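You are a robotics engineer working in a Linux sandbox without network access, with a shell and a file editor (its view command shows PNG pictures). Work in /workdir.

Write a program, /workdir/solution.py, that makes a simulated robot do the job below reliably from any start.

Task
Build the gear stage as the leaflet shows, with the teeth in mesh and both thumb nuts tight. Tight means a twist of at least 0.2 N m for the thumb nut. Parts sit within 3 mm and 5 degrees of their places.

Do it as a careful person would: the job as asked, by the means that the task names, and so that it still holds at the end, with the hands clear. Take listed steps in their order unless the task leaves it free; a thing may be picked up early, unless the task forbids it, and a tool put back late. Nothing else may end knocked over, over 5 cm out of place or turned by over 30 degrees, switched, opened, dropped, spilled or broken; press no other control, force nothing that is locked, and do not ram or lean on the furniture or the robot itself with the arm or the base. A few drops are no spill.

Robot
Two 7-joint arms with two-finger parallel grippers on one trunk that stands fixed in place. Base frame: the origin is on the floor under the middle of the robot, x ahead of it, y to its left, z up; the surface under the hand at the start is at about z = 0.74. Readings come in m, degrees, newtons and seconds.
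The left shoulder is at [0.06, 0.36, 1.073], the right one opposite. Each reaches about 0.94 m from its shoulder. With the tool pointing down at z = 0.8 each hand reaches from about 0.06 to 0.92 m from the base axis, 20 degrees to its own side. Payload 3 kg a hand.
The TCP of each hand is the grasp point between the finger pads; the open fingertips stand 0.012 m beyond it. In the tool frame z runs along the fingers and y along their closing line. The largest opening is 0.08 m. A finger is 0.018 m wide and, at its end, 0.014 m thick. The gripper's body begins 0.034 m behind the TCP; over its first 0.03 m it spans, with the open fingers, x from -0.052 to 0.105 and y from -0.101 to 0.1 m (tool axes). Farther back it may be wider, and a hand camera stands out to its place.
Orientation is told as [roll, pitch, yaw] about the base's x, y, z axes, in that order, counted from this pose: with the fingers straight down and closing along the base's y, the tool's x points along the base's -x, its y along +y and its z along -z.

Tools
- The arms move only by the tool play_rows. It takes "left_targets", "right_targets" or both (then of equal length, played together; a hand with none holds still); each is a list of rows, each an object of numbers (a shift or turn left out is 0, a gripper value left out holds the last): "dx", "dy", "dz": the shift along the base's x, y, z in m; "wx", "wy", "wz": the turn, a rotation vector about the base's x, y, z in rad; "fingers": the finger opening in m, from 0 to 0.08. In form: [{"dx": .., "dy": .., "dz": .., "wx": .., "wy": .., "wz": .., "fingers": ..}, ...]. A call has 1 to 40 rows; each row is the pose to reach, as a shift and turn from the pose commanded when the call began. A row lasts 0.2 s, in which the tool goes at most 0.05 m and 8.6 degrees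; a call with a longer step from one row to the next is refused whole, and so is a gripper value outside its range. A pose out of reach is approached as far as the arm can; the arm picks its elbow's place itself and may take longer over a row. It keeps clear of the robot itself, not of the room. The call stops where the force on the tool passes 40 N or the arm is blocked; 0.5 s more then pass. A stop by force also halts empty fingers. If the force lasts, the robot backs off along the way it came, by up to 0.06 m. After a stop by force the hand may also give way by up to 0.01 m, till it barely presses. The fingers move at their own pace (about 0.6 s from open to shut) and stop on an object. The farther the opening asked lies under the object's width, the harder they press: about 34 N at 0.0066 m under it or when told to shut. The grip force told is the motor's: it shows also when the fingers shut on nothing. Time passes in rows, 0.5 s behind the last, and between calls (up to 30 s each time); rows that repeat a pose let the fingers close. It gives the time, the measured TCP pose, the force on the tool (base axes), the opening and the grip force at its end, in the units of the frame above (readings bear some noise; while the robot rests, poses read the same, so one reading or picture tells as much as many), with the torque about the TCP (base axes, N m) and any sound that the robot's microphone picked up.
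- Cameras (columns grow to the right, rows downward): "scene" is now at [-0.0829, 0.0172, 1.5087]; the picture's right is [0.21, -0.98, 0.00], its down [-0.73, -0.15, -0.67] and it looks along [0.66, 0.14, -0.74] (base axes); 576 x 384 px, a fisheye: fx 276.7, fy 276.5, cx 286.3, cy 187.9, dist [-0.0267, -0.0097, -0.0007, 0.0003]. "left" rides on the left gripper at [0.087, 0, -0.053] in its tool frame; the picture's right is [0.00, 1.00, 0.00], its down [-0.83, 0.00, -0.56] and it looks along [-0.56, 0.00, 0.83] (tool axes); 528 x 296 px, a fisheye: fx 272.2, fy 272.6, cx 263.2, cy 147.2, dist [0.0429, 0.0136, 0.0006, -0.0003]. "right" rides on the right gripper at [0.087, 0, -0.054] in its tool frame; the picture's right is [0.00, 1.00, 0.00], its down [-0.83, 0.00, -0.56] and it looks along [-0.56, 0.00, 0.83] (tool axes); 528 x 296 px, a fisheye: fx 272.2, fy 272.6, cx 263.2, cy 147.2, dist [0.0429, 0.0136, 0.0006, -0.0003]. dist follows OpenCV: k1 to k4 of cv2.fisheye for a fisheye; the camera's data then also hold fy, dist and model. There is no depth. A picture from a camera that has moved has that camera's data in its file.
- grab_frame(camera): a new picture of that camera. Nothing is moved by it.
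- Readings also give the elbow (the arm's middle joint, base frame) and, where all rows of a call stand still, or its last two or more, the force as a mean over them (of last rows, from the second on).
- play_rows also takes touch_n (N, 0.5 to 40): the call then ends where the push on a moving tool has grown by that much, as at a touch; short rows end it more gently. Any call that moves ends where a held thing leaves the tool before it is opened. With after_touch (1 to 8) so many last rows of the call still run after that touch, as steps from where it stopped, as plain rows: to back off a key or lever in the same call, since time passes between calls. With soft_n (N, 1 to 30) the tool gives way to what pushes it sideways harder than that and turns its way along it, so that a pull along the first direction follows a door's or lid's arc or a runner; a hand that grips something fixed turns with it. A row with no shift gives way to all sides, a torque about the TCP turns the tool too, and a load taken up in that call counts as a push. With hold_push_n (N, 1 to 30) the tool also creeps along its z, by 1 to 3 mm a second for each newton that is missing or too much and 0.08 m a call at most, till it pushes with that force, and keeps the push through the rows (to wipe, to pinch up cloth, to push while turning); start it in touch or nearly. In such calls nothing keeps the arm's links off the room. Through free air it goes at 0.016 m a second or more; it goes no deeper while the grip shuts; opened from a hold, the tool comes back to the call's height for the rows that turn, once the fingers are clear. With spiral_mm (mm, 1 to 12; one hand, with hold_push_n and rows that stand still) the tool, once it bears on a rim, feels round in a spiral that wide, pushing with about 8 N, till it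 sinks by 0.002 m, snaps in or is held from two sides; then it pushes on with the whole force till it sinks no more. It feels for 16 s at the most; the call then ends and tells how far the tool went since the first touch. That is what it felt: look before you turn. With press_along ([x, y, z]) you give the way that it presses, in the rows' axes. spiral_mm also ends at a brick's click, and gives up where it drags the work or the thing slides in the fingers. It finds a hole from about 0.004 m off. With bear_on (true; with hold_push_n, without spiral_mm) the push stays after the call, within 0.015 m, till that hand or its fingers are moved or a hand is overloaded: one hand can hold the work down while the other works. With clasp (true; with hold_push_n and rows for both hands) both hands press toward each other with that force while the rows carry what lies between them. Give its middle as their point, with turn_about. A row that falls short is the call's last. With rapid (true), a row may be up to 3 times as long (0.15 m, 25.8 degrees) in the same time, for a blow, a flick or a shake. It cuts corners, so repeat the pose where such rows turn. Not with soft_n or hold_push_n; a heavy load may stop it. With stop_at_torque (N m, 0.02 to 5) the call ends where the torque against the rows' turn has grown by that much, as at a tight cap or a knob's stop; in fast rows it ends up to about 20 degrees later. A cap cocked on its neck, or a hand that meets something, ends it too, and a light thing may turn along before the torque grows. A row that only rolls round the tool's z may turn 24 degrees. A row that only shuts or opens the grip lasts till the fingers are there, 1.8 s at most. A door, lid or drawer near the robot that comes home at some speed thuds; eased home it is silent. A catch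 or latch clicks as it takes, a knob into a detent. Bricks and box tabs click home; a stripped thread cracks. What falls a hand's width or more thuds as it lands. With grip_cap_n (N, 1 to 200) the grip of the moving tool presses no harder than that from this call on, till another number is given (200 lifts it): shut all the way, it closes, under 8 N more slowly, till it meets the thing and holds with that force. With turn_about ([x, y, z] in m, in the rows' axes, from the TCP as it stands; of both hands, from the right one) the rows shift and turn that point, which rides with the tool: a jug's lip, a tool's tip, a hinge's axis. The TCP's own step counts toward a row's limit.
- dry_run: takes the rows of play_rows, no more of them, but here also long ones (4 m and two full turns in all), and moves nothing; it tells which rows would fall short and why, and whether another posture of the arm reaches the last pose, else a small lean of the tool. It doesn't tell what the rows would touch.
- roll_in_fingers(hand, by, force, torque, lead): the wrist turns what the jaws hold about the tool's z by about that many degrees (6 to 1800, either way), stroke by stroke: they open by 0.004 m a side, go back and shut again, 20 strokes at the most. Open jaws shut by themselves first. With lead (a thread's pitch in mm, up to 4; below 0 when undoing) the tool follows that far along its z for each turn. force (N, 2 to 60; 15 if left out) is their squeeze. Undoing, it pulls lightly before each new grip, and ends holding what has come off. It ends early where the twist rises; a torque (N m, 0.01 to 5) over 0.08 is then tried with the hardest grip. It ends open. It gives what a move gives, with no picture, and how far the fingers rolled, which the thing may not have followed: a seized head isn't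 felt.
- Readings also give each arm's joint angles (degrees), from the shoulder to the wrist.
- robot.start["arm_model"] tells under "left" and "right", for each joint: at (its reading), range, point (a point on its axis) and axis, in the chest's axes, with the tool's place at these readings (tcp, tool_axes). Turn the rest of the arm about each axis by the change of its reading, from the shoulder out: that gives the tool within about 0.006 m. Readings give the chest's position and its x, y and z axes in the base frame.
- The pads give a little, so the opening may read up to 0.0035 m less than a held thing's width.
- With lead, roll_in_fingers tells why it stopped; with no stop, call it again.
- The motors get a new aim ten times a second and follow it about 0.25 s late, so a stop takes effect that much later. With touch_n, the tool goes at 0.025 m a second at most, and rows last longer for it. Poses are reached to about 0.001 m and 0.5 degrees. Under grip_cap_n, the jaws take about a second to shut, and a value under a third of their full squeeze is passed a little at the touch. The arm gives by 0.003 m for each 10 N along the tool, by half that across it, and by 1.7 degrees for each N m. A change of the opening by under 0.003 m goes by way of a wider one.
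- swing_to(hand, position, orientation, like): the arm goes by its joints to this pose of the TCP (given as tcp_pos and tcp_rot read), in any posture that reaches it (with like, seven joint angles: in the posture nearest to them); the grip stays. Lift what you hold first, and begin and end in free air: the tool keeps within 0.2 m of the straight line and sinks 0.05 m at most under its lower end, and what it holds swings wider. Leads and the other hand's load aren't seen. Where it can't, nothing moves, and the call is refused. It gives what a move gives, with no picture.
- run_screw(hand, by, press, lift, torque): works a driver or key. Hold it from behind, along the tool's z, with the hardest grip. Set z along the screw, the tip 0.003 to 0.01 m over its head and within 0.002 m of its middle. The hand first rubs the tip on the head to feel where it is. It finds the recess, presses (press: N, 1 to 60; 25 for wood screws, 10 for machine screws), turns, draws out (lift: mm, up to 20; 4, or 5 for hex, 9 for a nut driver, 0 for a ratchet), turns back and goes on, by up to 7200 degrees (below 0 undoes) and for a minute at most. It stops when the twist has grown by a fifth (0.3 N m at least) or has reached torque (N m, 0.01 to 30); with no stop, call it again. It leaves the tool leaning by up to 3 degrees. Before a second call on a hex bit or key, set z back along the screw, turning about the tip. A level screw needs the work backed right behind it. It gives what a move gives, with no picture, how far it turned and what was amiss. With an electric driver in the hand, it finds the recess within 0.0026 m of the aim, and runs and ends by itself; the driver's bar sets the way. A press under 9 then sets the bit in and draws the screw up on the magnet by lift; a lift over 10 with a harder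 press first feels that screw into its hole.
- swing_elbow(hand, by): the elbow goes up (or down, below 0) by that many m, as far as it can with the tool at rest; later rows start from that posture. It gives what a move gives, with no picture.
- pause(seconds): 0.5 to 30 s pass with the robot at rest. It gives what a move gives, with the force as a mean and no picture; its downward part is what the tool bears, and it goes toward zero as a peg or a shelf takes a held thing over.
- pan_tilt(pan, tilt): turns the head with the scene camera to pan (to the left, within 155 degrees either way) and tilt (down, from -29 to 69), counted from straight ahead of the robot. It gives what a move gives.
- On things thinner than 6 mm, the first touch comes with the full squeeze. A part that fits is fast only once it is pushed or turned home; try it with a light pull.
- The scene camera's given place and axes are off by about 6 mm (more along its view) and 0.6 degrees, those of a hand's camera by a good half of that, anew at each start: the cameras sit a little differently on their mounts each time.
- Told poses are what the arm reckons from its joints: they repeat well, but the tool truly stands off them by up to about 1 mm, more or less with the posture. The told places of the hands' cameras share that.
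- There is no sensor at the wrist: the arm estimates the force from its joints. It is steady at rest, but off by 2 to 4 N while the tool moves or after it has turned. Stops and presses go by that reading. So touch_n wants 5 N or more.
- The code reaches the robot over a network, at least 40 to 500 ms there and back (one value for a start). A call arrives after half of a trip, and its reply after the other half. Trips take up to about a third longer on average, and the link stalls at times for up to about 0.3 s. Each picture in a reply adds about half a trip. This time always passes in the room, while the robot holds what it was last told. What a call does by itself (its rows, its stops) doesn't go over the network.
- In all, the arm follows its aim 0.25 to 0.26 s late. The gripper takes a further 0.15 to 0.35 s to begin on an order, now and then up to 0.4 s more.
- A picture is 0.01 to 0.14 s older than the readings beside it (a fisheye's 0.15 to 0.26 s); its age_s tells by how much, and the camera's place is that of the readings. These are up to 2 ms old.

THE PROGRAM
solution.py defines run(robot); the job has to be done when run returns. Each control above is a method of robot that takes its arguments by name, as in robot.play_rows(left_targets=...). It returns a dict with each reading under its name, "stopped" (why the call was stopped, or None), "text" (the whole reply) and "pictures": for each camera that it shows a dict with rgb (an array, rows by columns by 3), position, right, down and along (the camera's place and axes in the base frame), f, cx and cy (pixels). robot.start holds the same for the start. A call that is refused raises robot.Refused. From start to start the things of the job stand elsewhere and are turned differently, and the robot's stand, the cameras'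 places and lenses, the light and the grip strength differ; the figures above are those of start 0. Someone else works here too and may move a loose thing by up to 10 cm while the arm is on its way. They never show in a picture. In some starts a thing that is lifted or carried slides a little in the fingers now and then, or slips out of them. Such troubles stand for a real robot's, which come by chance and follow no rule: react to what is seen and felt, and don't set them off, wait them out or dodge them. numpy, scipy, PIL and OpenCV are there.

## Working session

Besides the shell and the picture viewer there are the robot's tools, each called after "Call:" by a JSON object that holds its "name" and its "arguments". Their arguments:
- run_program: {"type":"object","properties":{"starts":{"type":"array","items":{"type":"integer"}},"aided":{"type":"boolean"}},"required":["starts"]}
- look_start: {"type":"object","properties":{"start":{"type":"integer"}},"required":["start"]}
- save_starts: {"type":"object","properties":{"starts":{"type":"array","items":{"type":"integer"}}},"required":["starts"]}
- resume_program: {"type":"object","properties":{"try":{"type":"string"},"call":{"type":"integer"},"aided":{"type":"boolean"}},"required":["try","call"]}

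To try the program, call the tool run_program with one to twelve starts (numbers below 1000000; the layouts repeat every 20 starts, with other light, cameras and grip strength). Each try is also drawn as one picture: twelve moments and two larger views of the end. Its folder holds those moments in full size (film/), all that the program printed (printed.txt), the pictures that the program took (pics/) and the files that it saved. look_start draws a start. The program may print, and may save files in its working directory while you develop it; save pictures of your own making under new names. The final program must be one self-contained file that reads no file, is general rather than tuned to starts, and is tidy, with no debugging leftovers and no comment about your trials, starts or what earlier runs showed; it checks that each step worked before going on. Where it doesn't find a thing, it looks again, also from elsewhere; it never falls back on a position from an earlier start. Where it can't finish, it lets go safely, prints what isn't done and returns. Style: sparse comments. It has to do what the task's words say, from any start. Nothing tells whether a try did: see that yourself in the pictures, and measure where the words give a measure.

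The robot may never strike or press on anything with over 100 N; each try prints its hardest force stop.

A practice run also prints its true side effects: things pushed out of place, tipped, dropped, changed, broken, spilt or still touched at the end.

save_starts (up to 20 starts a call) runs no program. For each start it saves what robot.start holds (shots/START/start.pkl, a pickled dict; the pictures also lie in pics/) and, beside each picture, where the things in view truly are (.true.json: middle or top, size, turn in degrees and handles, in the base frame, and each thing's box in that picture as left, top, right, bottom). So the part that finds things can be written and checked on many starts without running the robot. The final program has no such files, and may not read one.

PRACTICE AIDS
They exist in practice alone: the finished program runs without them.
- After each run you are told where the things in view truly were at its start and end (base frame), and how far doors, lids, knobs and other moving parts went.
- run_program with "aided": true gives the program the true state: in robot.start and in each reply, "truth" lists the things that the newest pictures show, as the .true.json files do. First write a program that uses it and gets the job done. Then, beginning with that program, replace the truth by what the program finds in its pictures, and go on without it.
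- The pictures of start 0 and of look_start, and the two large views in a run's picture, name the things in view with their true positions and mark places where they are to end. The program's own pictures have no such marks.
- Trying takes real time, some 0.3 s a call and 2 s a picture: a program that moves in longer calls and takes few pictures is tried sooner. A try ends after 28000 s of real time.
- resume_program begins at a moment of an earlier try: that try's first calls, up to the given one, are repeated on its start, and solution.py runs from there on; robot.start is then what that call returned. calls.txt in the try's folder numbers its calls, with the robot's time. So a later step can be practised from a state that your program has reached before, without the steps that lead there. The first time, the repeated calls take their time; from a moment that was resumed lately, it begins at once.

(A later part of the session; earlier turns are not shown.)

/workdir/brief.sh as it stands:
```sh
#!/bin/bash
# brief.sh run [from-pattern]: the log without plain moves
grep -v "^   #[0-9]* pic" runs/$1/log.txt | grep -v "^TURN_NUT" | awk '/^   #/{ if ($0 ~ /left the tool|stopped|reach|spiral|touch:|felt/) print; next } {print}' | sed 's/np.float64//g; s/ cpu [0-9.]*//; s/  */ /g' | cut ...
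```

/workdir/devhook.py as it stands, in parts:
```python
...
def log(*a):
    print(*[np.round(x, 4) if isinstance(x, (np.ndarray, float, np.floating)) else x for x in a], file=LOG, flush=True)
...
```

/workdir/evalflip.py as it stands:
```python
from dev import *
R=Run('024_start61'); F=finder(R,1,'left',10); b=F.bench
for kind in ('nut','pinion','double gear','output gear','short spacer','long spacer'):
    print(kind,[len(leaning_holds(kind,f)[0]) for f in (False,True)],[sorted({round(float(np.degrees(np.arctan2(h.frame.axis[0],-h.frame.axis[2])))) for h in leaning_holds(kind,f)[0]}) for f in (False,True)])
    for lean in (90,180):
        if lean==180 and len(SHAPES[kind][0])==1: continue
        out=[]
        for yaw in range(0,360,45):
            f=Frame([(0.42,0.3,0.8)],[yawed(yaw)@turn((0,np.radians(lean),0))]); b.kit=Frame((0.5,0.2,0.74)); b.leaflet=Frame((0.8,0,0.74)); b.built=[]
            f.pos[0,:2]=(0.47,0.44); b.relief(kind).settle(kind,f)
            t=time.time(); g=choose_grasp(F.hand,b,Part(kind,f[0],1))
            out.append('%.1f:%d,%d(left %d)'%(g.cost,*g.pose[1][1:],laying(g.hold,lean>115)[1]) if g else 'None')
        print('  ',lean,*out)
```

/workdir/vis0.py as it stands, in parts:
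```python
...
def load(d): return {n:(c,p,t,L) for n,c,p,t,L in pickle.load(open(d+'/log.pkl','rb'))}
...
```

```bash
cd /workdir && ./brief.sh 024_start61 | tail -70; cat dev.py
```

```text
 #294 t521 l [0.3623, -0.1563, 0.8466] [0.4, -0.1, -5.0] 0.0 [0.4, 0.8, -1.1] q3 130.0 stopped in row 7 (left hand): the held thing left the tool; the commanded pose is now the measured one
OFFSET nut [-1.8564 -1.0751 0. ] calls 2 t 3.4 left [-42.2861 12.5297 5.6002]
TROUBLE nut the nut is not in the fingers
FIT_STANDING nut 2 -0.1747 [ 0.5952 -1.0685 -1.0744] err [135.6 -0.1 76.9] tilt 180
SCAN nut 
 nut 0.49 [ 0.2722 -0.168 0.748 ] lean 180 err [1.2 1. 0. ] tilt 180 
 nut 0.14 [ 0.4372 -0.1816 0.7759] lean 90 err [-102.8 39.4 18.9] tilt 0
ATTEMPT nut t 540.5
SCAN nut 
 nut 0.41 [ 0.2707 -0.169 0.748 ] lean 180 err [-0.3 -0. 0. ] tilt 180
FIT_STANDING nut 1 0.4843 [ 0.1528 -0.3484 -1.3273] err [-0.2 -0.4 -1.3] tilt 180
CHOOSE_GRASP left nut 1.2754 False [-0.004 0. 0.0085] 0.0396 [ 0.2666 -0.1679 0.7563] [ -0. 52.5 -195. ]
 #310 t561 l [0.2694, -0.1657, 0.8699] [-0.3, 22.2, -134.7] 0.0399 [-3.0, -2.2, -0.7] q3 58.6 left hand out of reach, approached as far as the arm can: row 10 (row 10: the arm would meet the
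TROUBLE nut the way was not free (out of reach)
REFIT_KIT [ 0.4051 -0.0796 0.74 ] -0.0236
ATTEMPT nut t 586.2
SCAN nut 
 nut 0.43 [ 0.27 -0.1694 0.748 ] lean 180 err [-1. -0.4 0. ] tilt 180
FIT_STANDING nut 1 0.4707 [ 0.0203 0.2419 -0.9001] err [-1. -0.2 -0.9] tilt 180
CHOOSE_GRASP left nut 1.2877 False [0.0028 0. 0.0078] 0.0396 [ 0.2696 -0.1679 0.7562] [ 0. -30. -75.]
 #335 t626 l {'touch_n': 6} [0.3464, 0.0777, 0.767] [0.2, 43.7, -164.8] 0.0251 [0.6, 0.9, 0.9] q3 44.1 stopped in row 7 (left hand): the force on the tool changed by as much as was asked; th
AGAIN nut
ATTEMPT nut t 629.3
SCAN nut 
 nut 0.31 [0.3487 0.0774 0.7619] lean 90 err [-1.3 -0.6 -0.1] tilt 90
FIT_STANDING nut 1 0.2346 [ 0.2589 0.2528 -2.3276] err [-1.1 -0.3 -2.4] tilt 90
CHOOSE_GRASP left nut None
TROUBLE nut the left hand cannot grip it where it lies
REFIT_KIT [ 0.4051 -0.0796 0.74 ] 0.0575
ATTEMPT nut t 656.7
SCAN nut 
 nut 0.33 [0.3502 0.0785 0.7619] lean 90 err [ 0.2 0.5 -0.1] tilt 90
FIT_STANDING nut 1 0.3589 [-0.1515 -0.6497 -0.3723] err [ 0.1 -0.2 -0.4] tilt 90
CHOOSE_GRASP right nut None
TROUBLE nut the right hand cannot grip it where it lies
REFIT_KIT [ 0.4048 -0.0796 0.74 ] 0.0796
ATTEMPT nut t 685.1
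SCAN nut 
 nut 0.34 [0.3502 0.0773 0.7619] lean 90 err [ 0.2 -0.7 -0.1] tilt 90
FIT_STANDING nut 1 0.3092 [ 0.3023 -0.6896 0.6279] err [ 0.5 -1.4 0.6] tilt 90
CHOOSE_GRASP right nut None
TROUBLE nut the right hand cannot grip it where it lies
REFIT_KIT [ 0.405 -0.0791 0.74 ] -0.1691
ATTEMPT nut t 700.8
SCAN nut 
 nut 0.34 [0.3496 0.0773 0.7619] lean 90 err [-0.4 -0.7 -0.1] tilt 90
FIT_STANDING nut 1 0.3652 [-0.2846 -0.0221 -1.4136] err [-0.6 -0.7 -1.5] tilt 90
CHOOSE_GRASP left nut None
TROUBLE nut the left hand cannot grip it where it lies
REFIT_KIT [ 0.4048 -0.0796 0.74 ] -0.0186
ATTEMPT nut t 738.2
SCAN nut 
 nut 0.32 [0.3502 0.078 0.7619] lean 90 err [ 0.2 0. -0.1] tilt 90
FIT_STANDING nut 1 0.2392 [ 0.4016 -0.1414 0.1997] err [ 0.6 -0.1 0.1] tilt 90
CHOOSE_GRASP right nut None
TROUBLE nut the right hand cannot grip it where it lies
REFIT_KIT [ 0.4045 -0.0801 0.74 ] 0.1636
ATTEMPT nut t 769.5
SCAN nut 
 nut 0.32 [0.3503 0.0768 0.7619] lean 90 err [ 0.3 -1.2 -0.1] tilt 90
FIT_STANDING nut 1 0.2427 [-0.5104 0.5502 -0.7731] err [-0.3 -0.6 -0.8] tilt 90
CHOOSE_GRASP left nut None
TROUBLE nut the left hand cannot grip it where it lies
REFIT_KIT [ 0.405 -0.0801 0.74 ] 0.0932
ATTEMPT nut t 803.5
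SCAN nut 
 nut 0.32 [0.3505 0.0784 0.7619] lean 90 err [ 0.5 0.4 -0.1] tilt 90
FIT_STANDING nut 1 0.2469 [-0.1436 -0.1485 -0.2867] err [ 0.4 0.2 -0.3] tilt 90
CHOOSE_GRASP right nut None
TROUBLE nut the right hand cannot grip it where it lies
import glob,pickle,time,sys,os,json
src=''.join(open(f).read() for f in sorted(glob.glob('/workdir/src/*.py')))
exec(compile(src,'ALL','exec'),globals())
np.set_printoptions(precision=2,suppress=True,linewidth=160)
DIRS={int(d.split('start')[1]):d for d in sorted(glob.glob('/workdir/runs/008_*')+glob.glob('/workdir/runs/009_*')+glob.glob('/workdir/runs/010_*'))}
NAMES={'brass pinion':'pinion','thumb nut':'nut','axle pin':'pin','bridge bar':'bar'}
class Log:
    def __init__(s,k,mounts=True):
        s.k=k; s.L=pickle.load(open(DIRS[k]+'/log.pkl','rb')); s.eyes={}; s.c={}
        for n,side,p,t,r in s.L: s.eyes.setdefault(side,None); s.eyes[side]=s.eyes[side] or Eye(p)
        s.truth={}
        for n,side,p,t,r in s.L:
            for o in t or []:
                if o['name'] in('gear plate','gear stage leaflet'): s.truth.setdefault(o['name'],o)
        s.kit=Frame(s.truth['gear plate']['centre'][:2]+[0.74])
        lf=s.truth['gear stage leaflet']; A=yawed(lf['yaw']+90); s.leaf=Frame(np.array(lf['centre'][:2]+[0.74])-0.0965*A[:,0],A)
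        s.kits={}
        f='/workdir/tmp/cal%d.pkl'%k
        if mounts and os.path.exists(f):
            for side,(m,kit) in pickle.load(open(f,'rb')).items(): s.eyes[side].mount=Frame(*m); s.kits[side]=Frame(*kit)
    def view(s,i):
        if i not in s.c:
            n,side,p,t,r=s.L[i]; v=View(p,s.eyes[side],r[side+'_tcp_pos'],r[side+'_opening']); v.name,v.side,v.truth,v.r,v.p=n,side,t,r,p; s.c[i]=v
        return s.c[i]
    def views(s,pre,side=None): return [s.view(i) for i,l in enumerate(s.L) if l[0].startswith(pre) and side in(None,l[1])]
def draw(v,items,centre=None,half=None,z=3,camera=None):
    cam=camera or v.camera
    im=cv2.resize(v.image,None,fx=z,fy=z,interpolation=cv2.INTER_CUBIC)
    for o,f,*col in items:
        loc=cam.inverse().times(f); e=loc.inverse().pos
        sh=o.shown(e[None])[0]
        for u in (v.pixels(loc.out(o.middle[sh]))+0.5)*z-0.5:
            if np.abs(u).max()<1e4: cv2.circle(im,tuple(np.round(u*8).astype(int)),8 if z>1 else 4,col[0] if col else (0,255,0),-1,cv2.LINE_AA,3)
    if centre is not None:
        c=(v.pixels(cam.into(centre))*z).astype(int); h=int(round(half*z)); im=cv2.copyMakeBorder(im,h,h,h,h,0); c=np.clip(c,0,np.array(v.SIZE)*z-2).astype(int); im=im[c[1]:c[1]+2*h,c[0]:c[0]+2*h]
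    return np.ascontiguousarray(im[::-1,::-1])
def sheet(ims,cols,f='/workdir/tmp/a.png'):
    ims=list(ims)
    while len(ims)%cols: ims.append(ims[0]*0)
    cv2.imwrite(f,np.vstack([np.hstack(ims[i:i+cols]) for i in range(0,len(ims),cols)])[...,::-1])
def label(im,t): return cv2.putText(im,t,(3,14),0,0.45,(255,255,0),1,cv2.LINE_AA)
def ortho(v,frame,z,x0,x1,y0,y1,res):
    xs=np.arange(x1,x0,-res); ys=np.arange(y1,y0,-res)
    X=np.stack(np.broadcast_arrays(xs[:,None],ys[None,:],z),-1)
    uv=np.float32(v.pixels(v.camera.into(frame.out(X))))
    return cv2.remap(v.image,uv,None,cv2.INTER_CUBIC), lookup(v.field(0),uv)[...,3]
def gridded(im,x0,x1,y0,y1,res,step=0.01):
    o=im.copy()
    for x in np.arange(np.ceil(x0/step),np.floor(x1/step)+1):
        r=int(round((x1-x*step)/res)); cv2.line(o,(0,r),(im.shape[1],r),(0,255,0),1); cv2.putText(im,'%d'%round(x*step*1e3),(2,r-2),0,0.4,(255,255,0))
    for y in np.arange(np.ceil(y0/step),np.floor(y1/step)+1):
        c=int(round((y1-y*step)/res)); cv2.line(o,(c,0),(c,im.shape[0]),(0,255,0),1); cv2.putText(im,'%d'%round(y*step*1e3),(c+2,12),0,0.4,(255,255,0))
    return cv2.addWeighted(im,.8,o,.2,0)
def true_frame(t,kit=None):
    return Frame(t['centre'],yawed(t['yaw']))
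def scenery(G,kit,pins=False):
    return fixture_solids(kit)+ground_solids(kit)[1:]+solids_of('bar',Frame(kit.out([BAR_X,0,0.025])))+[Cylinder(kit,xy,0.005,0,0.067) for xy in HOLDERS]
def tilt_of(kind,f):
    a=float(lean_of(f.axis)); return a if 'gear' in kind or kind=='nut' else min(a,180-a)
def heldframe(v):
    if v.name.startswith('heldpin'): kind,dz='pin',0.024
    else: kind=' '.join(v.name.split()[1:-1]); dz=float(v.name.split()[-1])
    return NAMES.get(kind,kind),Frame((0,0,dz),TOOL_DOWN)
class Run:
    def __init__(s,d):
        s.P,M=pickle.load(open('/workdir/runs/'+d+'/log.pkl','rb')); s.eyes={}; s.kits={}
        for n,side,p,t,r in s.P[:2]: s.eyes[side]=Eye(p)
        for side,m in zip(('right','left'),list(M.values())[-2:]): s.eyes[side].mount=Frame(*m[:2]); s.kits[side]=Frame(*m[2:])
        import re
        l=[l for l in open('/workdir/runs/'+d+'/log.txt') if l.startswith('LOCATE')][1]; v=[float(x) for x in re.findall(r'-?\d+\.\d*',l)]
        s.leaf=Frame(v[1:4],yawed(v[4]))
    def view(s,i):
        n,side,p,t,r=s.P[i]; v=View(p,s.eyes[side],r[side+'_tcp_pos'],r[side+'_opening']); v.name,v.side,v.truth,v.r=n,side,t,r; return v
    def bench(s,side,n):
        b=Bench(s.kits[side],s.leaf); b.built=[(k,seat) for k,seats in STEPS for seat in seats][:n]; return b
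class Stub:
    def __init__(s,k): s.start=pickle.load(open('/workdir/shots/%d/start.pkl'%(k%20),'rb'))
def finder(R,k,side,n):
    F=Builder(Stub(k)); F.bench=R.bench(side,n); F.hand=F.hands[side=='right']; F.kits={h:R.kits[h.side] for h in F.hands}; return F
def loose_from_truth(truth,skip=()):
    out=[]
    for t in truth:
        kind=NAMES.get(t['name'],t['name'])
        if kind in KINDS and kind not in skip: out.append(Part(kind,Frame(t['centre'],yawed(t['yaw']+90) if kind=='bar' else np.eye(3)),1.0))
    return out
def ptx(p,truth):
    T=[t for t in truth if NAMES.get(t['name'],t['name'])==p.kind]; t=min(T,key=lambda t:np.linalg.norm(t['centre']-p.frame.pos)) if T else None
    e=(p.frame.pos-t['centre'])*1e3 if t else np.full(3,99.)
    return '%.2f %s lean %.0f %s'%(p.score,np.round(p.frame.pos,3).tolist(),lean_of(p.frame.axis),'TRUE %s tilt %s'%(np.round(e,1),t['tilt']) if np.linalg.norm(e)<15 else 'false')
def samples(pattern='*'):
    import re
    for d in sorted(glob.glob('/workdir/runs/%s/log.txt'%pattern)):
        S=[l for l in open(d) if l.startswith('SAMPLE')]
        if S:
            name=d.split('/')[-2]; R=Run(name)
            for l in S:
                m=re.match(r'SAMPLE (\d+) (\d+) (.*)',l); yield R,int(name.split('start')[1]),int(m.group(1)),int(m.group(2)),eval(m.group(3))
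```

```bash
cd /workdir && time python3 evalflip.py
```

```text
nut [456, 1081] [[-45, -38, -30, -22, -15, -7, 0, 7, 15, 22, 30, 38, 45, 53, 60], [-135, -128, -120, -112, -105, -98, -90, -82, -75, -68, -60, -53, -45, -38, -30, 45, 53, 60, 68, 75, 82, 90, 98, 105, 112, 120, 128, 135, 142, 150]]
   90 0.8:52,0(left 11) 0.8:52,45(left 11) 0.7:-37,-90(left 8) 0.7:-37,-45(left 8) 1.5:-29,0(left 15) 1.1:-29,44(left 15) 0.9:-30,89(left 15) 0.9:45,-45(left 18)
   180 1.2:-37,-45(left 8) 1.2:-37,-45(left 8) 1.2:-37,-45(left 8) 1.2:-37,-45(left 8) 1.2:-37,-45(left 8) 1.2:-37,-45(left 8) 1.2:-37,-45(left 8) 1.2:-37,-45(left 8)
pinion [199, 1216] [[-45, -38, -30, -22, -15, -7, 0, 7, 15, 22, 30, 38, 45, 53, 60], [-135, -128, -120, -112, -105, -98, -90, -82, -75, -68, -60, -53, -45, -38, -30, 45, 53, 60, 68, 75, 82, 90, 98, 105, 112, 120, 128, 135, 142, 150]]
   90 0.9:45,0(left 18) 0.9:44,44(left 18) 0.9:-37,-90(left 8) 0.9:45,-44(left 18) 0.9:45,0(left 18) 0.9:45,44(left 18) 0.9:-37,-90(left 8) 0.9:45,-45(left 18)
double gear [252, 1228] [[-45, -38, -30, -22, -15, -7, 0, 7, 15, 22, 30, 38, 45, 53, 60], [-135, -128, -120, -112, -105, -98, -90, -82, -75, -68, -60, -53, -45, -38, -30, 45, 53, 60, 68, 75, 82, 90, 98, 105, 112, 120, 128, 135, 142, 150]]
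   90 0.7:52,0(left 11) 0.8:52,45(left 11) 0.8:-37,-90(left 8) 0.8:-37,-45(left 8) 1.2:-28,8(left 15) 1.0:-28,36(left 15) 0.9:-30,89(left 15) 0.8:52,-45(left 11)
   180 0.6:-37,-45(left 8) 0.6:-37,-45(left 8) 0.6:-37,-45(left 8) 0.6:-37,-45(left 8) 0.6:-37,-45(left 8) 0.6:-37,-45(left 8) 0.6:-37,-45(left 8) 0.6:-37,-45(left 8)
output gear [252, 1228] [[-45, -38, -30, -22, -15, -7, 0, 7, 15, 22, 30, 38, 45, 53, 60], [-135, -128, -120, -112, -105, -98, -90, -82, -75, -68, -60, -53, -45, -38, -30, 45, 53, 60, 68, 75, 82, 90, 98, 105, 112, 120, 128, 135, 142, 150]]
   90 0.7:52,0(left 11) 0.8:52,45(left 11) 0.8:-37,-90(left 8) 0.8:-37,-45(left 8) 1.2:-28,8(left 15) 1.0:-28,36(left 15) 0.9:-30,89(left 15) 0.8:52,-45(left 11)
   180 0.6:-37,-45(left 8) 0.6:-37,-45(left 8) 0.6:-37,-45(left 8) 0.6:-37,-45(left 8) 0.6:-37,-45(left 8) 0.6:-37,-45(left 8) 0.6:-37,-45(left 8) 0.6:-37,-45(left 8)
short spacer [194, 700] [[-45, -38, -30, -22, -15, -7, 0, 7, 15, 22, 30, 38, 45, 53, 60], [-135, -128, -120, -112, -105, -98, -90, -82, -75, -68, -60, -53, -45, -38, -30, 45, 53, 60, 68, 75, 82, 90, 98, 105, 112, 120, 128, 135, 142, 150]]
   90 1.3:52,0(left 11) 1.3:52,45(left 11) 1.3:-37,-90(left 8) 1.3:-37,-45(left 8) 1.3:52,0(left 11) 1.3:52,44(left 11) 1.3:-37,-90(left 8) 1.3:-37,-45(left 8)
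long spacer [471, 680] [[-45, -38, -30, -22, -15, -7, 0, 7, 15, 22, 30, 38, 45, 53, 60], [-135, -128, -120, -112, -105, -98, -90, -82, -75, -68, -60, -53, -45, -38, -30, 45, 53, 60, 68, 75, 82, 90, 98, 105, 112, 120, 128, 135, 142, 150]]
   90 1.2:52,0(left 11) 1.2:52,45(left 11) 1.1:-37,-90(left 8) 1.1:-37,-45(left 8) 1.2:52,0(left 11) 1.2:52,44(left 11) 1.1:-37,-90(left 8) 1.1:-37,-45(left 8)
real	0m5.801s
user	0m5.657s
sys	0m0.336s
```

```bash
cd /workdir && awk '/ATTEMPT output gear/{p=1} p{print} /DONE output gear/{if(p)exit}' runs/024_start72/log.txt | sed 's/np.float64//g; s/ cpu [0-9.]*//; s/  */ /g' | cut -c1-170 | sed -n 14,110p
```

```text
 #163 t303 r [0.5262, -0.297, 0.8686] [0.1, -0.1, 15.3] 0.0225 [-0.4, 1.0, -2.9] q3 -15.8 
 #164 t307 r [0.4024, -0.0194, 0.8666] [0.0, -0.1, 119.9] 0.0225 [-0.6, 0.8, -0.8] q3 8.9 
 #165 pic 48 right
FIT_HELD output gear 0.2518 [0.1348 0. 1.247 ] tip 0.0 err [ 0.5 -0.5 -0.6] tilt 0
 #166 t308 r [0.4024, -0.0193, 0.8538] [0.0, -0.1, 119.8] 0.0225 [-0.9, 1.6, -0.6] q3 8.6 
 #167 t310 r {'touch_n': 8} [0.4025, -0.019, 0.843] [0.1, -0.1, 119.8] 0.0225 [-0.5, 0.0, -1.6] q3 5.3 stopped in row 7 (right hand): the force on the tool changed by as 
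 #168 pic 49 right
FIT_HELD output gear 0.1355 [ 0.0465 0. -1.6726] tip 0.0 err [-0.4 -0.1 0.4] tilt 9
 #169 t312 r [0.4027, -0.0188, 0.8462] [0.0, -0.1, 119.8] 0.0225 [1.8, -0.2, -2.6] q3 5.4 
 #170 t314 r {'touch_n': 13} [0.4028, -0.0194, 0.8315] [0.0, -0.1, 119.8] 0.0225 [-1.1, -0.8, 2.6] q3 5.3 stopped in row 8 (right hand): the force on the tool changed by 
 #171 pic 50 right
FIT_HELD output gear 0.1361 [0.0201 0. 0.3595] tip 0.1 err [-0.1 0.5 0.6] tilt 9
 #172 t316 r [0.4034, -0.0193, 0.846] [0.0, -0.1, 119.8] 0.0225 [-1.8, 0.3, -0.4] q3 5.6 
 #173 t318 r {'touch_n': 13} [0.4036, -0.0197, 0.8304] [0.1, -0.1, 119.8] 0.0225 [0.2, -2.4, 0.1] q3 5.5 stopped in row 7 (right hand): the force on the tool changed by a
 #174 pic 51 right
FIT_HELD output gear 0.1413 [ 0.1368 0. -0.8089] tip 0.1 err [-0.2 0. 1.3] tilt 6
 #175 t320 r [0.4013, -0.019, 0.846] [0.0, -0.1, 119.8] 0.0225 [1.0, -0.9, 1.2] q3 6.0 
 #176 t322 r {'touch_n': 13} [0.4018, -0.0186, 0.8427] [-0.4, 0.0, 119.9] 0.0225 [-2.0, -0.4, -1.1] q3 5.9 stopped in row 5 (right hand): the force on the tool changed by
 #177 pic 52 right
FIT_HELD output gear 0.1408 [0.0777 0. 0.1419] tip 0.0 err [0.1 0.1 0.4] tilt 8
 #178 t323 r [0.403, -0.0183, 0.8462] [0.2, 0.1, 119.8] 0.0225 [-1.2, -0.8, -2.1] q3 6.0 
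 #179 t326 r {'touch_n': 13} [0.4039, -0.02, 0.8219] [0.3, 0.2, 119.8] 0.0226 [1.6, -3.4, 3.1] q3 5.6 stopped in row 11 (right hand): the force on the tool changed by as 
 #180 pic 53 right
FIT_HELD output gear 0.1821 [0.1596 0. 0.8785] tip 0.5 err [ 0.2 -0.6 -0.2] tilt 2
 #181 t328 r [0.4033, -0.0192, 0.824] [0.1, 0.1, 122.1] 0.0225 [2.4, -2.5, 0.9] q3 6.1 
 #182 t329 r {'touch_n': 8} [0.4037, -0.0197, 0.8218] [0.1, 0.1, 122.2] 0.0225 [-0.4, -4.8, 1.2] q3 6.2 stopped in row 3 (right hand): the force on the tool changed by as
 #183 pic 54 right
FIT_HELD output gear 0.1676 [ 0.2204 0. -0.337 ] tip 0.1 err [ 0.1 -0.4 -0. ] tilt 3
 #184 t331 r [0.4032, -0.0193, 0.8239] [0.1, 0.3, 124.4] 0.0225 [0.0, -2.6, 0.2] q3 6.5 
 #185 t332 r {'touch_n': 8} [0.4036, -0.0196, 0.8217] [0.1, 0.3, 124.4] 0.0225 [1.3, -3.5, 1.4] q3 6.5 stopped in row 4 (right hand): the force on the tool changed by as 
 #186 pic 55 right
FIT_HELD output gear 0.19 [0.1513 0. 0.0379] tip 0.2 err [ 0.2 -0.4 -0.1] tilt 2
 #187 t334 r [0.4031, -0.0192, 0.8239] [-0.1, 0.0, 126.4] 0.0225 [1.5, -2.7, -3.1] q3 7.2 
 #188 t335 r {'touch_n': 8} [0.4034, -0.0195, 0.8219] [-0.2, 0.0, 126.4] 0.0225 [0.8, -1.9, 1.5] q3 7.2 stopped in row 3 (right hand): the force on the tool changed by as
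 #189 pic 56 right
FIT_HELD output gear 0.1732 [0.1118 0. 0.1033] tip 0.2 err [ 0.1 -0.3 -1. ] tilt 3
 #190 t336 r [0.4035, -0.0188, 0.8242] [0.2, 0.1, 129.0] 0.0225 [1.3, -4.7, 1.7] q3 7.8 
 #191 t338 r {'touch_n': 8} [0.4038, -0.0194, 0.8219] [0.1, 0.0, 129.0] 0.0225 [0.1, -2.0, 0.9] q3 7.8 stopped in row 4 (right hand): the force on the tool changed by as 
 #192 pic 57 right
FIT_HELD output gear 0.2141 [ 0.1897 0. -0.1553] tip 0.2 err [ 0.6 -0.4 -0.9] tilt 2
 #193 t339 r [0.4033, -0.0189, 0.8243] [0.2, 0.2, 131.1] 0.0225 [-0.3, -2.3, -1.4] q3 8.1 
 #194 t341 r {'touch_n': 8} [0.4034, -0.0189, 0.8221] [0.2, 0.2, 131.1] 0.0225 [0.2, -1.9, 2.0] q3 8.1 stopped in row 3 (right hand): the force on the tool changed by as 
 #195 pic 58 right
FIT_HELD output gear 0.174 [ 0.1059 0. -0.1541] tip 0.3 err [ 0.3 0. -0.5] tilt 3
 #196 t342 r [0.4031, -0.0186, 0.8245] [0.2, 0.2, 133.2] 0.0225 [1.4, -1.5, 1.5] q3 8.7 
 #197 t344 r {'touch_n': 8} [0.4034, -0.0194, 0.8217] [0.1, 0.2, 133.2] 0.0225 [0.0, -1.8, -0.1] q3 8.6 stopped in row 4 (right hand): the force on the tool changed by as
 #198 pic 59 right
FIT_HELD output gear 0.214 [ 0.0932 0. -0.0544] tip 0.0 err [ 0.4 -0.5 0.1] tilt 1
 #199 t345 r [0.4033, -0.019, 0.8241] [0.1, 0.0, 135.3] 0.0225 [-0.1, -2.8, -1.9] q3 9.2 
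 #200 t347 r {'touch_n': 8} [0.4035, -0.0194, 0.821] [0.0, 0.0, 135.3] 0.0225 [0.5, -2.8, 1.8] q3 9.2 stopped in row 3 (right hand): the force on the tool changed by as m
 #201 pic 60 right
FIT_HELD output gear 0.2228 [ 0.0984 0. -0.1949] tip 0.0 err [ 0.6 -0.5 -0.4] tilt 2
 #202 t348 r [0.4031, -0.0191, 0.8236] [0.2, 0.2, 137.5] 0.0225 [0.4, -2.3, -2.7] q3 9.6 
 #203 t350 r {'touch_n': 8} [0.4036, -0.0196, 0.8207] [0.1, 0.1, 137.6] 0.0225 [0.4, -2.6, 2.1] q3 9.6 stopped in row 3 (right hand): the force on the tool changed by as 
 #204 pic 61 right
FIT_HELD output gear 0.2324 [ 0.0915 0. -0.078 ] tip 0.0 err [ 0.8 -0.7 -0.6] tilt 2
 #205 t351 r [0.4032, -0.0189, 0.8235] [0.2, 0.3, 139.5] 0.0225 [0.5, -4.0, 1.7] q3 10.0 
 #206 t352 r {'touch_n': 8} [0.4037, -0.0194, 0.8207] [0.2, 0.2, 139.8] 0.0225 [-1.7, -3.0, 0.7] q3 10.0 stopped in row 3 (right hand): the force on the tool changed by a
 #207 pic 62 right
FIT_HELD output gear 0.2313 [ 0.094 0. -0.1062] tip 0.0 err [ 0. -0.6 -0.5] tilt 1
 #208 t354 r [0.4034, -0.0194, 0.8228] [0.2, 0.2, 142.0] 0.0225 [0.7, -3.8, -2.7] q3 10.5 
 #209 t355 r {'touch_n': 8} [0.4035, -0.0194, 0.821] [0.2, 0.2, 142.0] 0.0225 [-0.7, -3.2, 2.2] q3 10.5 stopped in row 3 (right hand): the force on the tool changed by as
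 #210 pic 63 right
FIT_HELD output gear 0.2672 [ 0.2376 0. -0.1793] tip 0.1 err [ 1.1 -0.7 -0. ] tilt 1
 #211 t357 r [0.4028, -0.0192, 0.8228] [0.2, 0.3, 144.2] 0.0225 [-0.2, -3.0, -1.4] q3 11.0 
 #212 t358 r {'touch_n': 8} [0.4033, -0.0196, 0.8208] [0.2, 0.3, 144.2] 0.0225 [1.2, -3.2, 2.2] q3 11.0 stopped in row 3 (right hand): the force on the tool changed by as
 #213 pic 64 right
FIT_HELD output gear 0.2756 [ 0.1623 0. -0.1132] tip 0.1 err [ 1.1 -0.9 -0.1] tilt 1
 #214 t360 r [0.4033, -0.0193, 0.8227] [0.3, 0.2, 146.4] 0.0225 [1.1, -2.0, -2.9] q3 11.6 
 #215 t361 r {'touch_n': 8} [0.4037, -0.0195, 0.8207] [0.2, 0.2, 146.4] 0.0225 [-0.1, -4.2, 1.7] q3 11.5 stopped in row 3 (right hand): the force on the tool changed by a
 #216 pic 65 right
FIT_HELD output gear 0.305 [ 0.1131 0. -0.037 ] tip 0.0 err [ 0.6 -0.8 -0.2] tilt 1
 #217 t363 r [0.4032, -0.0195, 0.8225] [0.3, 0.1, 148.6] 0.0225 [0.8, -3.0, -2.0] q3 12.2 
 #218 t364 r {'touch_n': 8} [0.4031, -0.0194, 0.8207] [0.4, 0.2, 148.5] 0.0225 [-0.3, -4.0, 2.0] q3 12.0 stopped in row 3 (right hand): the force on the tool changed by a
 #219 pic 66 right
FIT_HELD output gear 0.311 [ 0.1349 0. -0.1368] tip 0.1 err [ 1.1 -0.7 -0. ] tilt 1
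 #220 t366 r [0.4027, -0.0193, 0.8221] [0.4, 0.1, 150.6] 0.0225 [1.9, -3.7, -1.3] q3 12.6 
 #221 t367 r {'touch_n': 8} [0.403, -0.0196, 0.8205] [0.3, 0.0, 150.7] 0.0225 [-0.9, -3.1, 0.7] q3 12.7 stopped in row 3 (right hand): the force on the tool changed by as
 #222 pic 67 right
FIT_HELD output gear 0.3173 [ 0.0969 0. -0.1008] tip 0.1 err [ 1.2 -0.9 -0.1] tilt 1
 #223 t369 r [0.4033, -0.0194, 0.8222] [0.3, -0.1, 152.8] 0.0225 [-0.1, -1.5, -1.5] q3 13.3 
 #224 t370 r {'touch_n': 8} [0.4035, -0.0196, 0.8203] [0.3, -0.1, 152.8] 0.0225 [-0.5, -3.6, 1.1] q3 13.3 stopped in row 3 (right hand): the force on the tool changed by 
 #225 pic 68 right
FIT_HELD output gear 0.3258 [ 0.0758 0. -0.0262] tip 0.1 err [ 0.7 -0.8 -0.3] tilt 0
 #226 t372 r [0.4032, -0.0196, 0.8222] [0.2, 0.0, 155.5] 0.0225 [-0.8, -4.8, -1.0] q3 13.9 
 #227 t373 r {'touch_n': 8} [0.4033, -0.0196, 0.8204] [0.4, 0.0, 155.6] 0.0225 [1.4, -5.3, 1.2] q3 13.8 stopped in row 3 (right hand): the force on the tool changed by as
 #228 pic 69 right
FIT_HELD output gear 0.3143 [ 0.0874 0. -0.1495] tip 0.1 err [ 0.7 -0.8 -0.1] tilt 1
 #229 t374 r [0.4032, -0.0195, 0.8222] [0.5, 0.1, 157.3] 0.0225 [2.0, -3.9, -0.5] q3 14.2 
 #230 t376 r {'touch_n': 8} [0.4033, -0.0196, 0.8204] [0.4, 0.0, 157.3] 0.0225 [0.9, -4.3, 0.7] q3 14.2 stopped in row 3 (right hand): the force on the tool changed by as
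 #231 pic 70 right
FIT_HELD output gear 0.321 [ 0.1038 0. -0.117 ] tip 0.2 err [ 1.8 -0.7 0.1] tilt 0
 #232 t378 r [0.4035, -0.0196, 0.8223] [0.5, 0.0, 159.6] 0.0225 [-0.9, -4.3, -2.1] q3 14.8 
 #233 t379 r {'touch_n': 8} [0.4035, -0.0194, 0.8204] [0.5, 0.0, 159.6] 0.0225 [0.1, -5.0, 2.4] q3 14.7 stopped in row 3 (right hand): the force on the tool changed by as
 #234 pic 71 right
FIT_HELD output gear 0.3255 [ 0.0777 0. -0.0827] tip 0.1 err [ 1.1 -0.5 0.1] tilt 0
 #235 t381 r [0.403, -0.0196, 0.8221] [0.3, 0.0, 161.6] 0.0225 [2.1, -2.9, -1.9] q3 15.3 
```

```bash
cd /workdir && cat > tmp/t.py <<'E'
import pickle,numpy as np
P,M=pickle.load(open('/workdir/runs/024_start72/log.pkl','rb'))
for i in range(48,76):
    n,side,p,t,r=P[i]
    d={o['name']:o for o in t}
    pins=[o for o in t if o['name']=='axle pin']
    print(i,r[side+'_tcp_pos'],r[side+'_tcp_rot'][2],*[(k[:3],np.round(d[k]['centre'],4).tolist(),d[k].get('yaw'),d[k].get('tilt')) for k in ('output gear','double gear') if k in d],[(o['centre'][:2],o['tilt']) for o in pins][:3])
E
python3 tmp/t.py | cut -c1-260
```

```text
48 [0.4024, -0.0194, 0.8666] 119.9 ('out', [0.402, -0.019, 0.853], 88.0, 0) ('dou', [0.406, 0.02, 0.787], 142.0, 0) [([0.405, 0.062], 1), ([0.406, 0.02], 2), ([0.405, -0.023], 0)]
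49 [0.4025, -0.019, 0.843] 119.8 ('out', [0.403, -0.019, 0.83], 87.0, 9) ('dou', [0.406, 0.02, 0.787], 142.0, 0) [([0.405, 0.062], 1), ([0.406, 0.02], 2), ([0.405, -0.023], 0)]
50 [0.4028, -0.0194, 0.8315] 119.8 ('out', [0.403, -0.02, 0.818], 87.0, 9) ('dou', [0.406, 0.02, 0.787], 142.0, 0) [([0.405, 0.062], 0), ([0.406, 0.02], 2), ([0.404, -0.021], 3)]
51 [0.4036, -0.0197, 0.8304] 119.8 ('out', [0.404, -0.02, 0.817], 87.0, 6) ('dou', [0.406, 0.02, 0.787], 142.0, 0) [([0.405, 0.062], 0), ([0.406, 0.02], 2), ([0.405, -0.022], 3)]
52 [0.4018, -0.0186, 0.8427] 119.9 ('out', [0.402, -0.019, 0.83], 87.0, 8) ('dou', [0.406, 0.02, 0.787], 142.0, 0) [([0.405, 0.062], 0), ([0.406, 0.02], 2), ([0.405, -0.022], 1)]
53 [0.4039, -0.02, 0.8219] 119.8 ('out', [0.404, -0.02, 0.809], 86.0, 2) ('dou', [0.406, 0.02, 0.787], 142.0, 0) [([0.405, 0.062], 0), ([0.406, 0.02], 1), ([0.405, -0.021], 4)]
54 [0.4037, -0.0197, 0.8218] 122.2 ('out', [0.404, -0.02, 0.809], 88.0, 3) ('dou', [0.406, 0.02, 0.788], 142.0, 0) [([0.405, 0.062], 0), ([0.406, 0.02], 1), ([0.405, -0.021], 4)]
55 [0.4036, -0.0196, 0.8217] 124.4 ('out', [0.404, -0.02, 0.809], 90.0, 2) ('dou', [0.406, 0.02, 0.787], 142.0, 0) [([0.405, 0.063], 0), ([0.405, 0.02], 1), ([0.405, -0.021], 3)]
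56 [0.4034, -0.0195, 0.8219] 126.4 ('out', [0.404, -0.02, 0.81], 92.0, 3) ('dou', [0.406, 0.02, 0.787], 142.0, 0) [([0.405, 0.063], 0), ([0.405, 0.02], 1), ([0.405, -0.021], 3)]
57 [0.4038, -0.0194, 0.8219] 129.0 ('out', [0.404, -0.02, 0.81], 94.0, 2) ('dou', [0.405, 0.02, 0.787], 142.0, 0) [([0.405, 0.063], 0), ([0.405, 0.02], 1), ([0.405, -0.021], 3)]
58 [0.4034, -0.0189, 0.8221] 131.1 ('out', [0.404, -0.02, 0.81], 96.0, 3) ('dou', [0.405, 0.02, 0.788], 142.0, 0) [([0.405, 0.063], 0), ([0.405, 0.02], 0), ([0.405, -0.021], 3)]
59 [0.4034, -0.0194, 0.8217] 133.2 ('out', [0.404, -0.02, 0.809], 98.0, 1) ('dou', [0.405, 0.02, 0.787], 142.0, 0) [([0.405, 0.063], 0), ([0.405, 0.02], 0), ([0.405, -0.021], 3)]
60 [0.4035, -0.0194, 0.821] 135.3 ('out', [0.404, -0.02, 0.809], 100.0, 2) ('dou', [0.405, 0.02, 0.787], 142.0, 0) [([0.405, 0.063], 0), ([0.405, 0.02], 0), ([0.405, -0.021], 3)]
61 [0.4036, -0.0196, 0.8207] 137.6 ('out', [0.404, -0.02, 0.809], 102.0, 2) ('dou', [0.405, 0.02, 0.787], 142.0, 0) [([0.405, 0.063], 0), ([0.405, 0.02], 0), ([0.405, -0.021], 3)]
62 [0.4037, -0.0194, 0.8207] 139.8 ('out', [0.405, -0.02, 0.809], 104.0, 1) ('dou', [0.405, 0.02, 0.787], 142.0, 0) [([0.405, 0.063], 0), ([0.405, 0.02], 0), ([0.405, -0.021], 3)]
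63 [0.4035, -0.0194, 0.821] 142.0 ('out', [0.404, -0.02, 0.809], 107.0, 1) ('dou', [0.405, 0.02, 0.787], 142.0, 0) [([0.405, 0.063], 0), ([0.405, 0.02], 0), ([0.405, -0.021], 3)]
64 [0.4033, -0.0196, 0.8208] 144.2 ('out', [0.404, -0.02, 0.809], 109.0, 1) ('dou', [0.405, 0.02, 0.787], 142.0, 0) [([0.405, 0.063], 0), ([0.405, 0.02], 0), ([0.405, -0.021], 3)]
65 [0.4037, -0.0195, 0.8207] 146.4 ('out', [0.405, -0.02, 0.809], 111.0, 1) ('dou', [0.405, 0.02, 0.787], 142.0, 0) [([0.405, 0.063], 0), ([0.405, 0.02], 0), ([0.405, -0.021], 3)]
66 [0.4031, -0.0194, 0.8207] 148.5 ('out', [0.404, -0.02, 0.809], 113.0, 1) ('dou', [0.405, 0.021, 0.787], 142.0, 0) [([0.405, 0.063], 0), ([0.405, 0.02], 0), ([0.405, -0.021], 3)]
67 [0.403, -0.0196, 0.8205] 150.7 ('out', [0.404, -0.02, 0.809], 115.0, 1) ('dou', [0.405, 0.021, 0.787], 142.0, 0) [([0.405, 0.063], 0), ([0.405, 0.02], 0), ([0.405, -0.021], 3)]
68 [0.4035, -0.0196, 0.8203] 152.8 ('out', [0.405, -0.02, 0.809], 117.0, 0) ('dou', [0.405, 0.021, 0.788], 142.0, 0) [([0.405, 0.063], 0), ([0.405, 0.02], 0), ([0.405, -0.021], 3)]
69 [0.4033, -0.0196, 0.8204] 155.6 ('out', [0.405, -0.02, 0.809], 120.0, 1) ('dou', [0.405, 0.021, 0.787], 142.0, 0) [([0.405, 0.063], 0), ([0.405, 0.02], 0), ([0.405, -0.021], 3)]
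70 [0.4033, -0.0196, 0.8204] 157.3 ('out', [0.404, -0.02, 0.809], 122.0, 0) ('dou', [0.405, 0.021, 0.787], 142.0, 0) [([0.405, 0.063], 0), ([0.405, 0.021], 0), ([0.405, -0.021], 3)]
71 [0.4035, -0.0194, 0.8204] 159.6 ('out', [0.405, -0.02, 0.809], 124.0, 0) ('dou', [0.405, 0.021, 0.787], 142.0, 0) [([0.405, 0.063], 0), ([0.405, 0.021], 0), ([0.405, -0.021], 3)]
72 [0.4033, -0.0195, 0.8203] 161.5 ('out', [0.405, -0.02, 0.809], 126.0, 0) ('dou', [0.405, 0.021, 0.787], 142.0, 0) [([0.405, 0.063], 0), ([0.405, 0.021], 0), ([0.405, -0.021], 3)]
73 [0.4034, -0.0199, 0.8129] 163.9 ('out', [0.405, -0.02, 0.801], 128.0, 1) ('dou', [0.405, 0.021, 0.787], 141.0, 0) [([0.405, 0.063], 0), ([0.405, 0.021], 0), ([0.405, -0.021], 3)]
74 [0.4028, -0.0185, 0.8647] 166.0 ('out', [0.405, -0.021, 0.798], 130.0, 0) ('dou', [0.405, 0.021, 0.787], 139.0, 0) [([0.405, 0.063], 0), ([0.405, 0.021], 0), ([0.405, -0.021], 2)]
75 [0.5006, 0.2084, 0.8513] 0.1 ('out', [0.405, -0.021, 0.798], 130.0, 0) ('dou', [0.405, 0.021, 0.787], 139.0, 0) [([0.405, 0.063], 0), ([0.405, 0.021], 0), ([0.405, -0.021], 2)]
```

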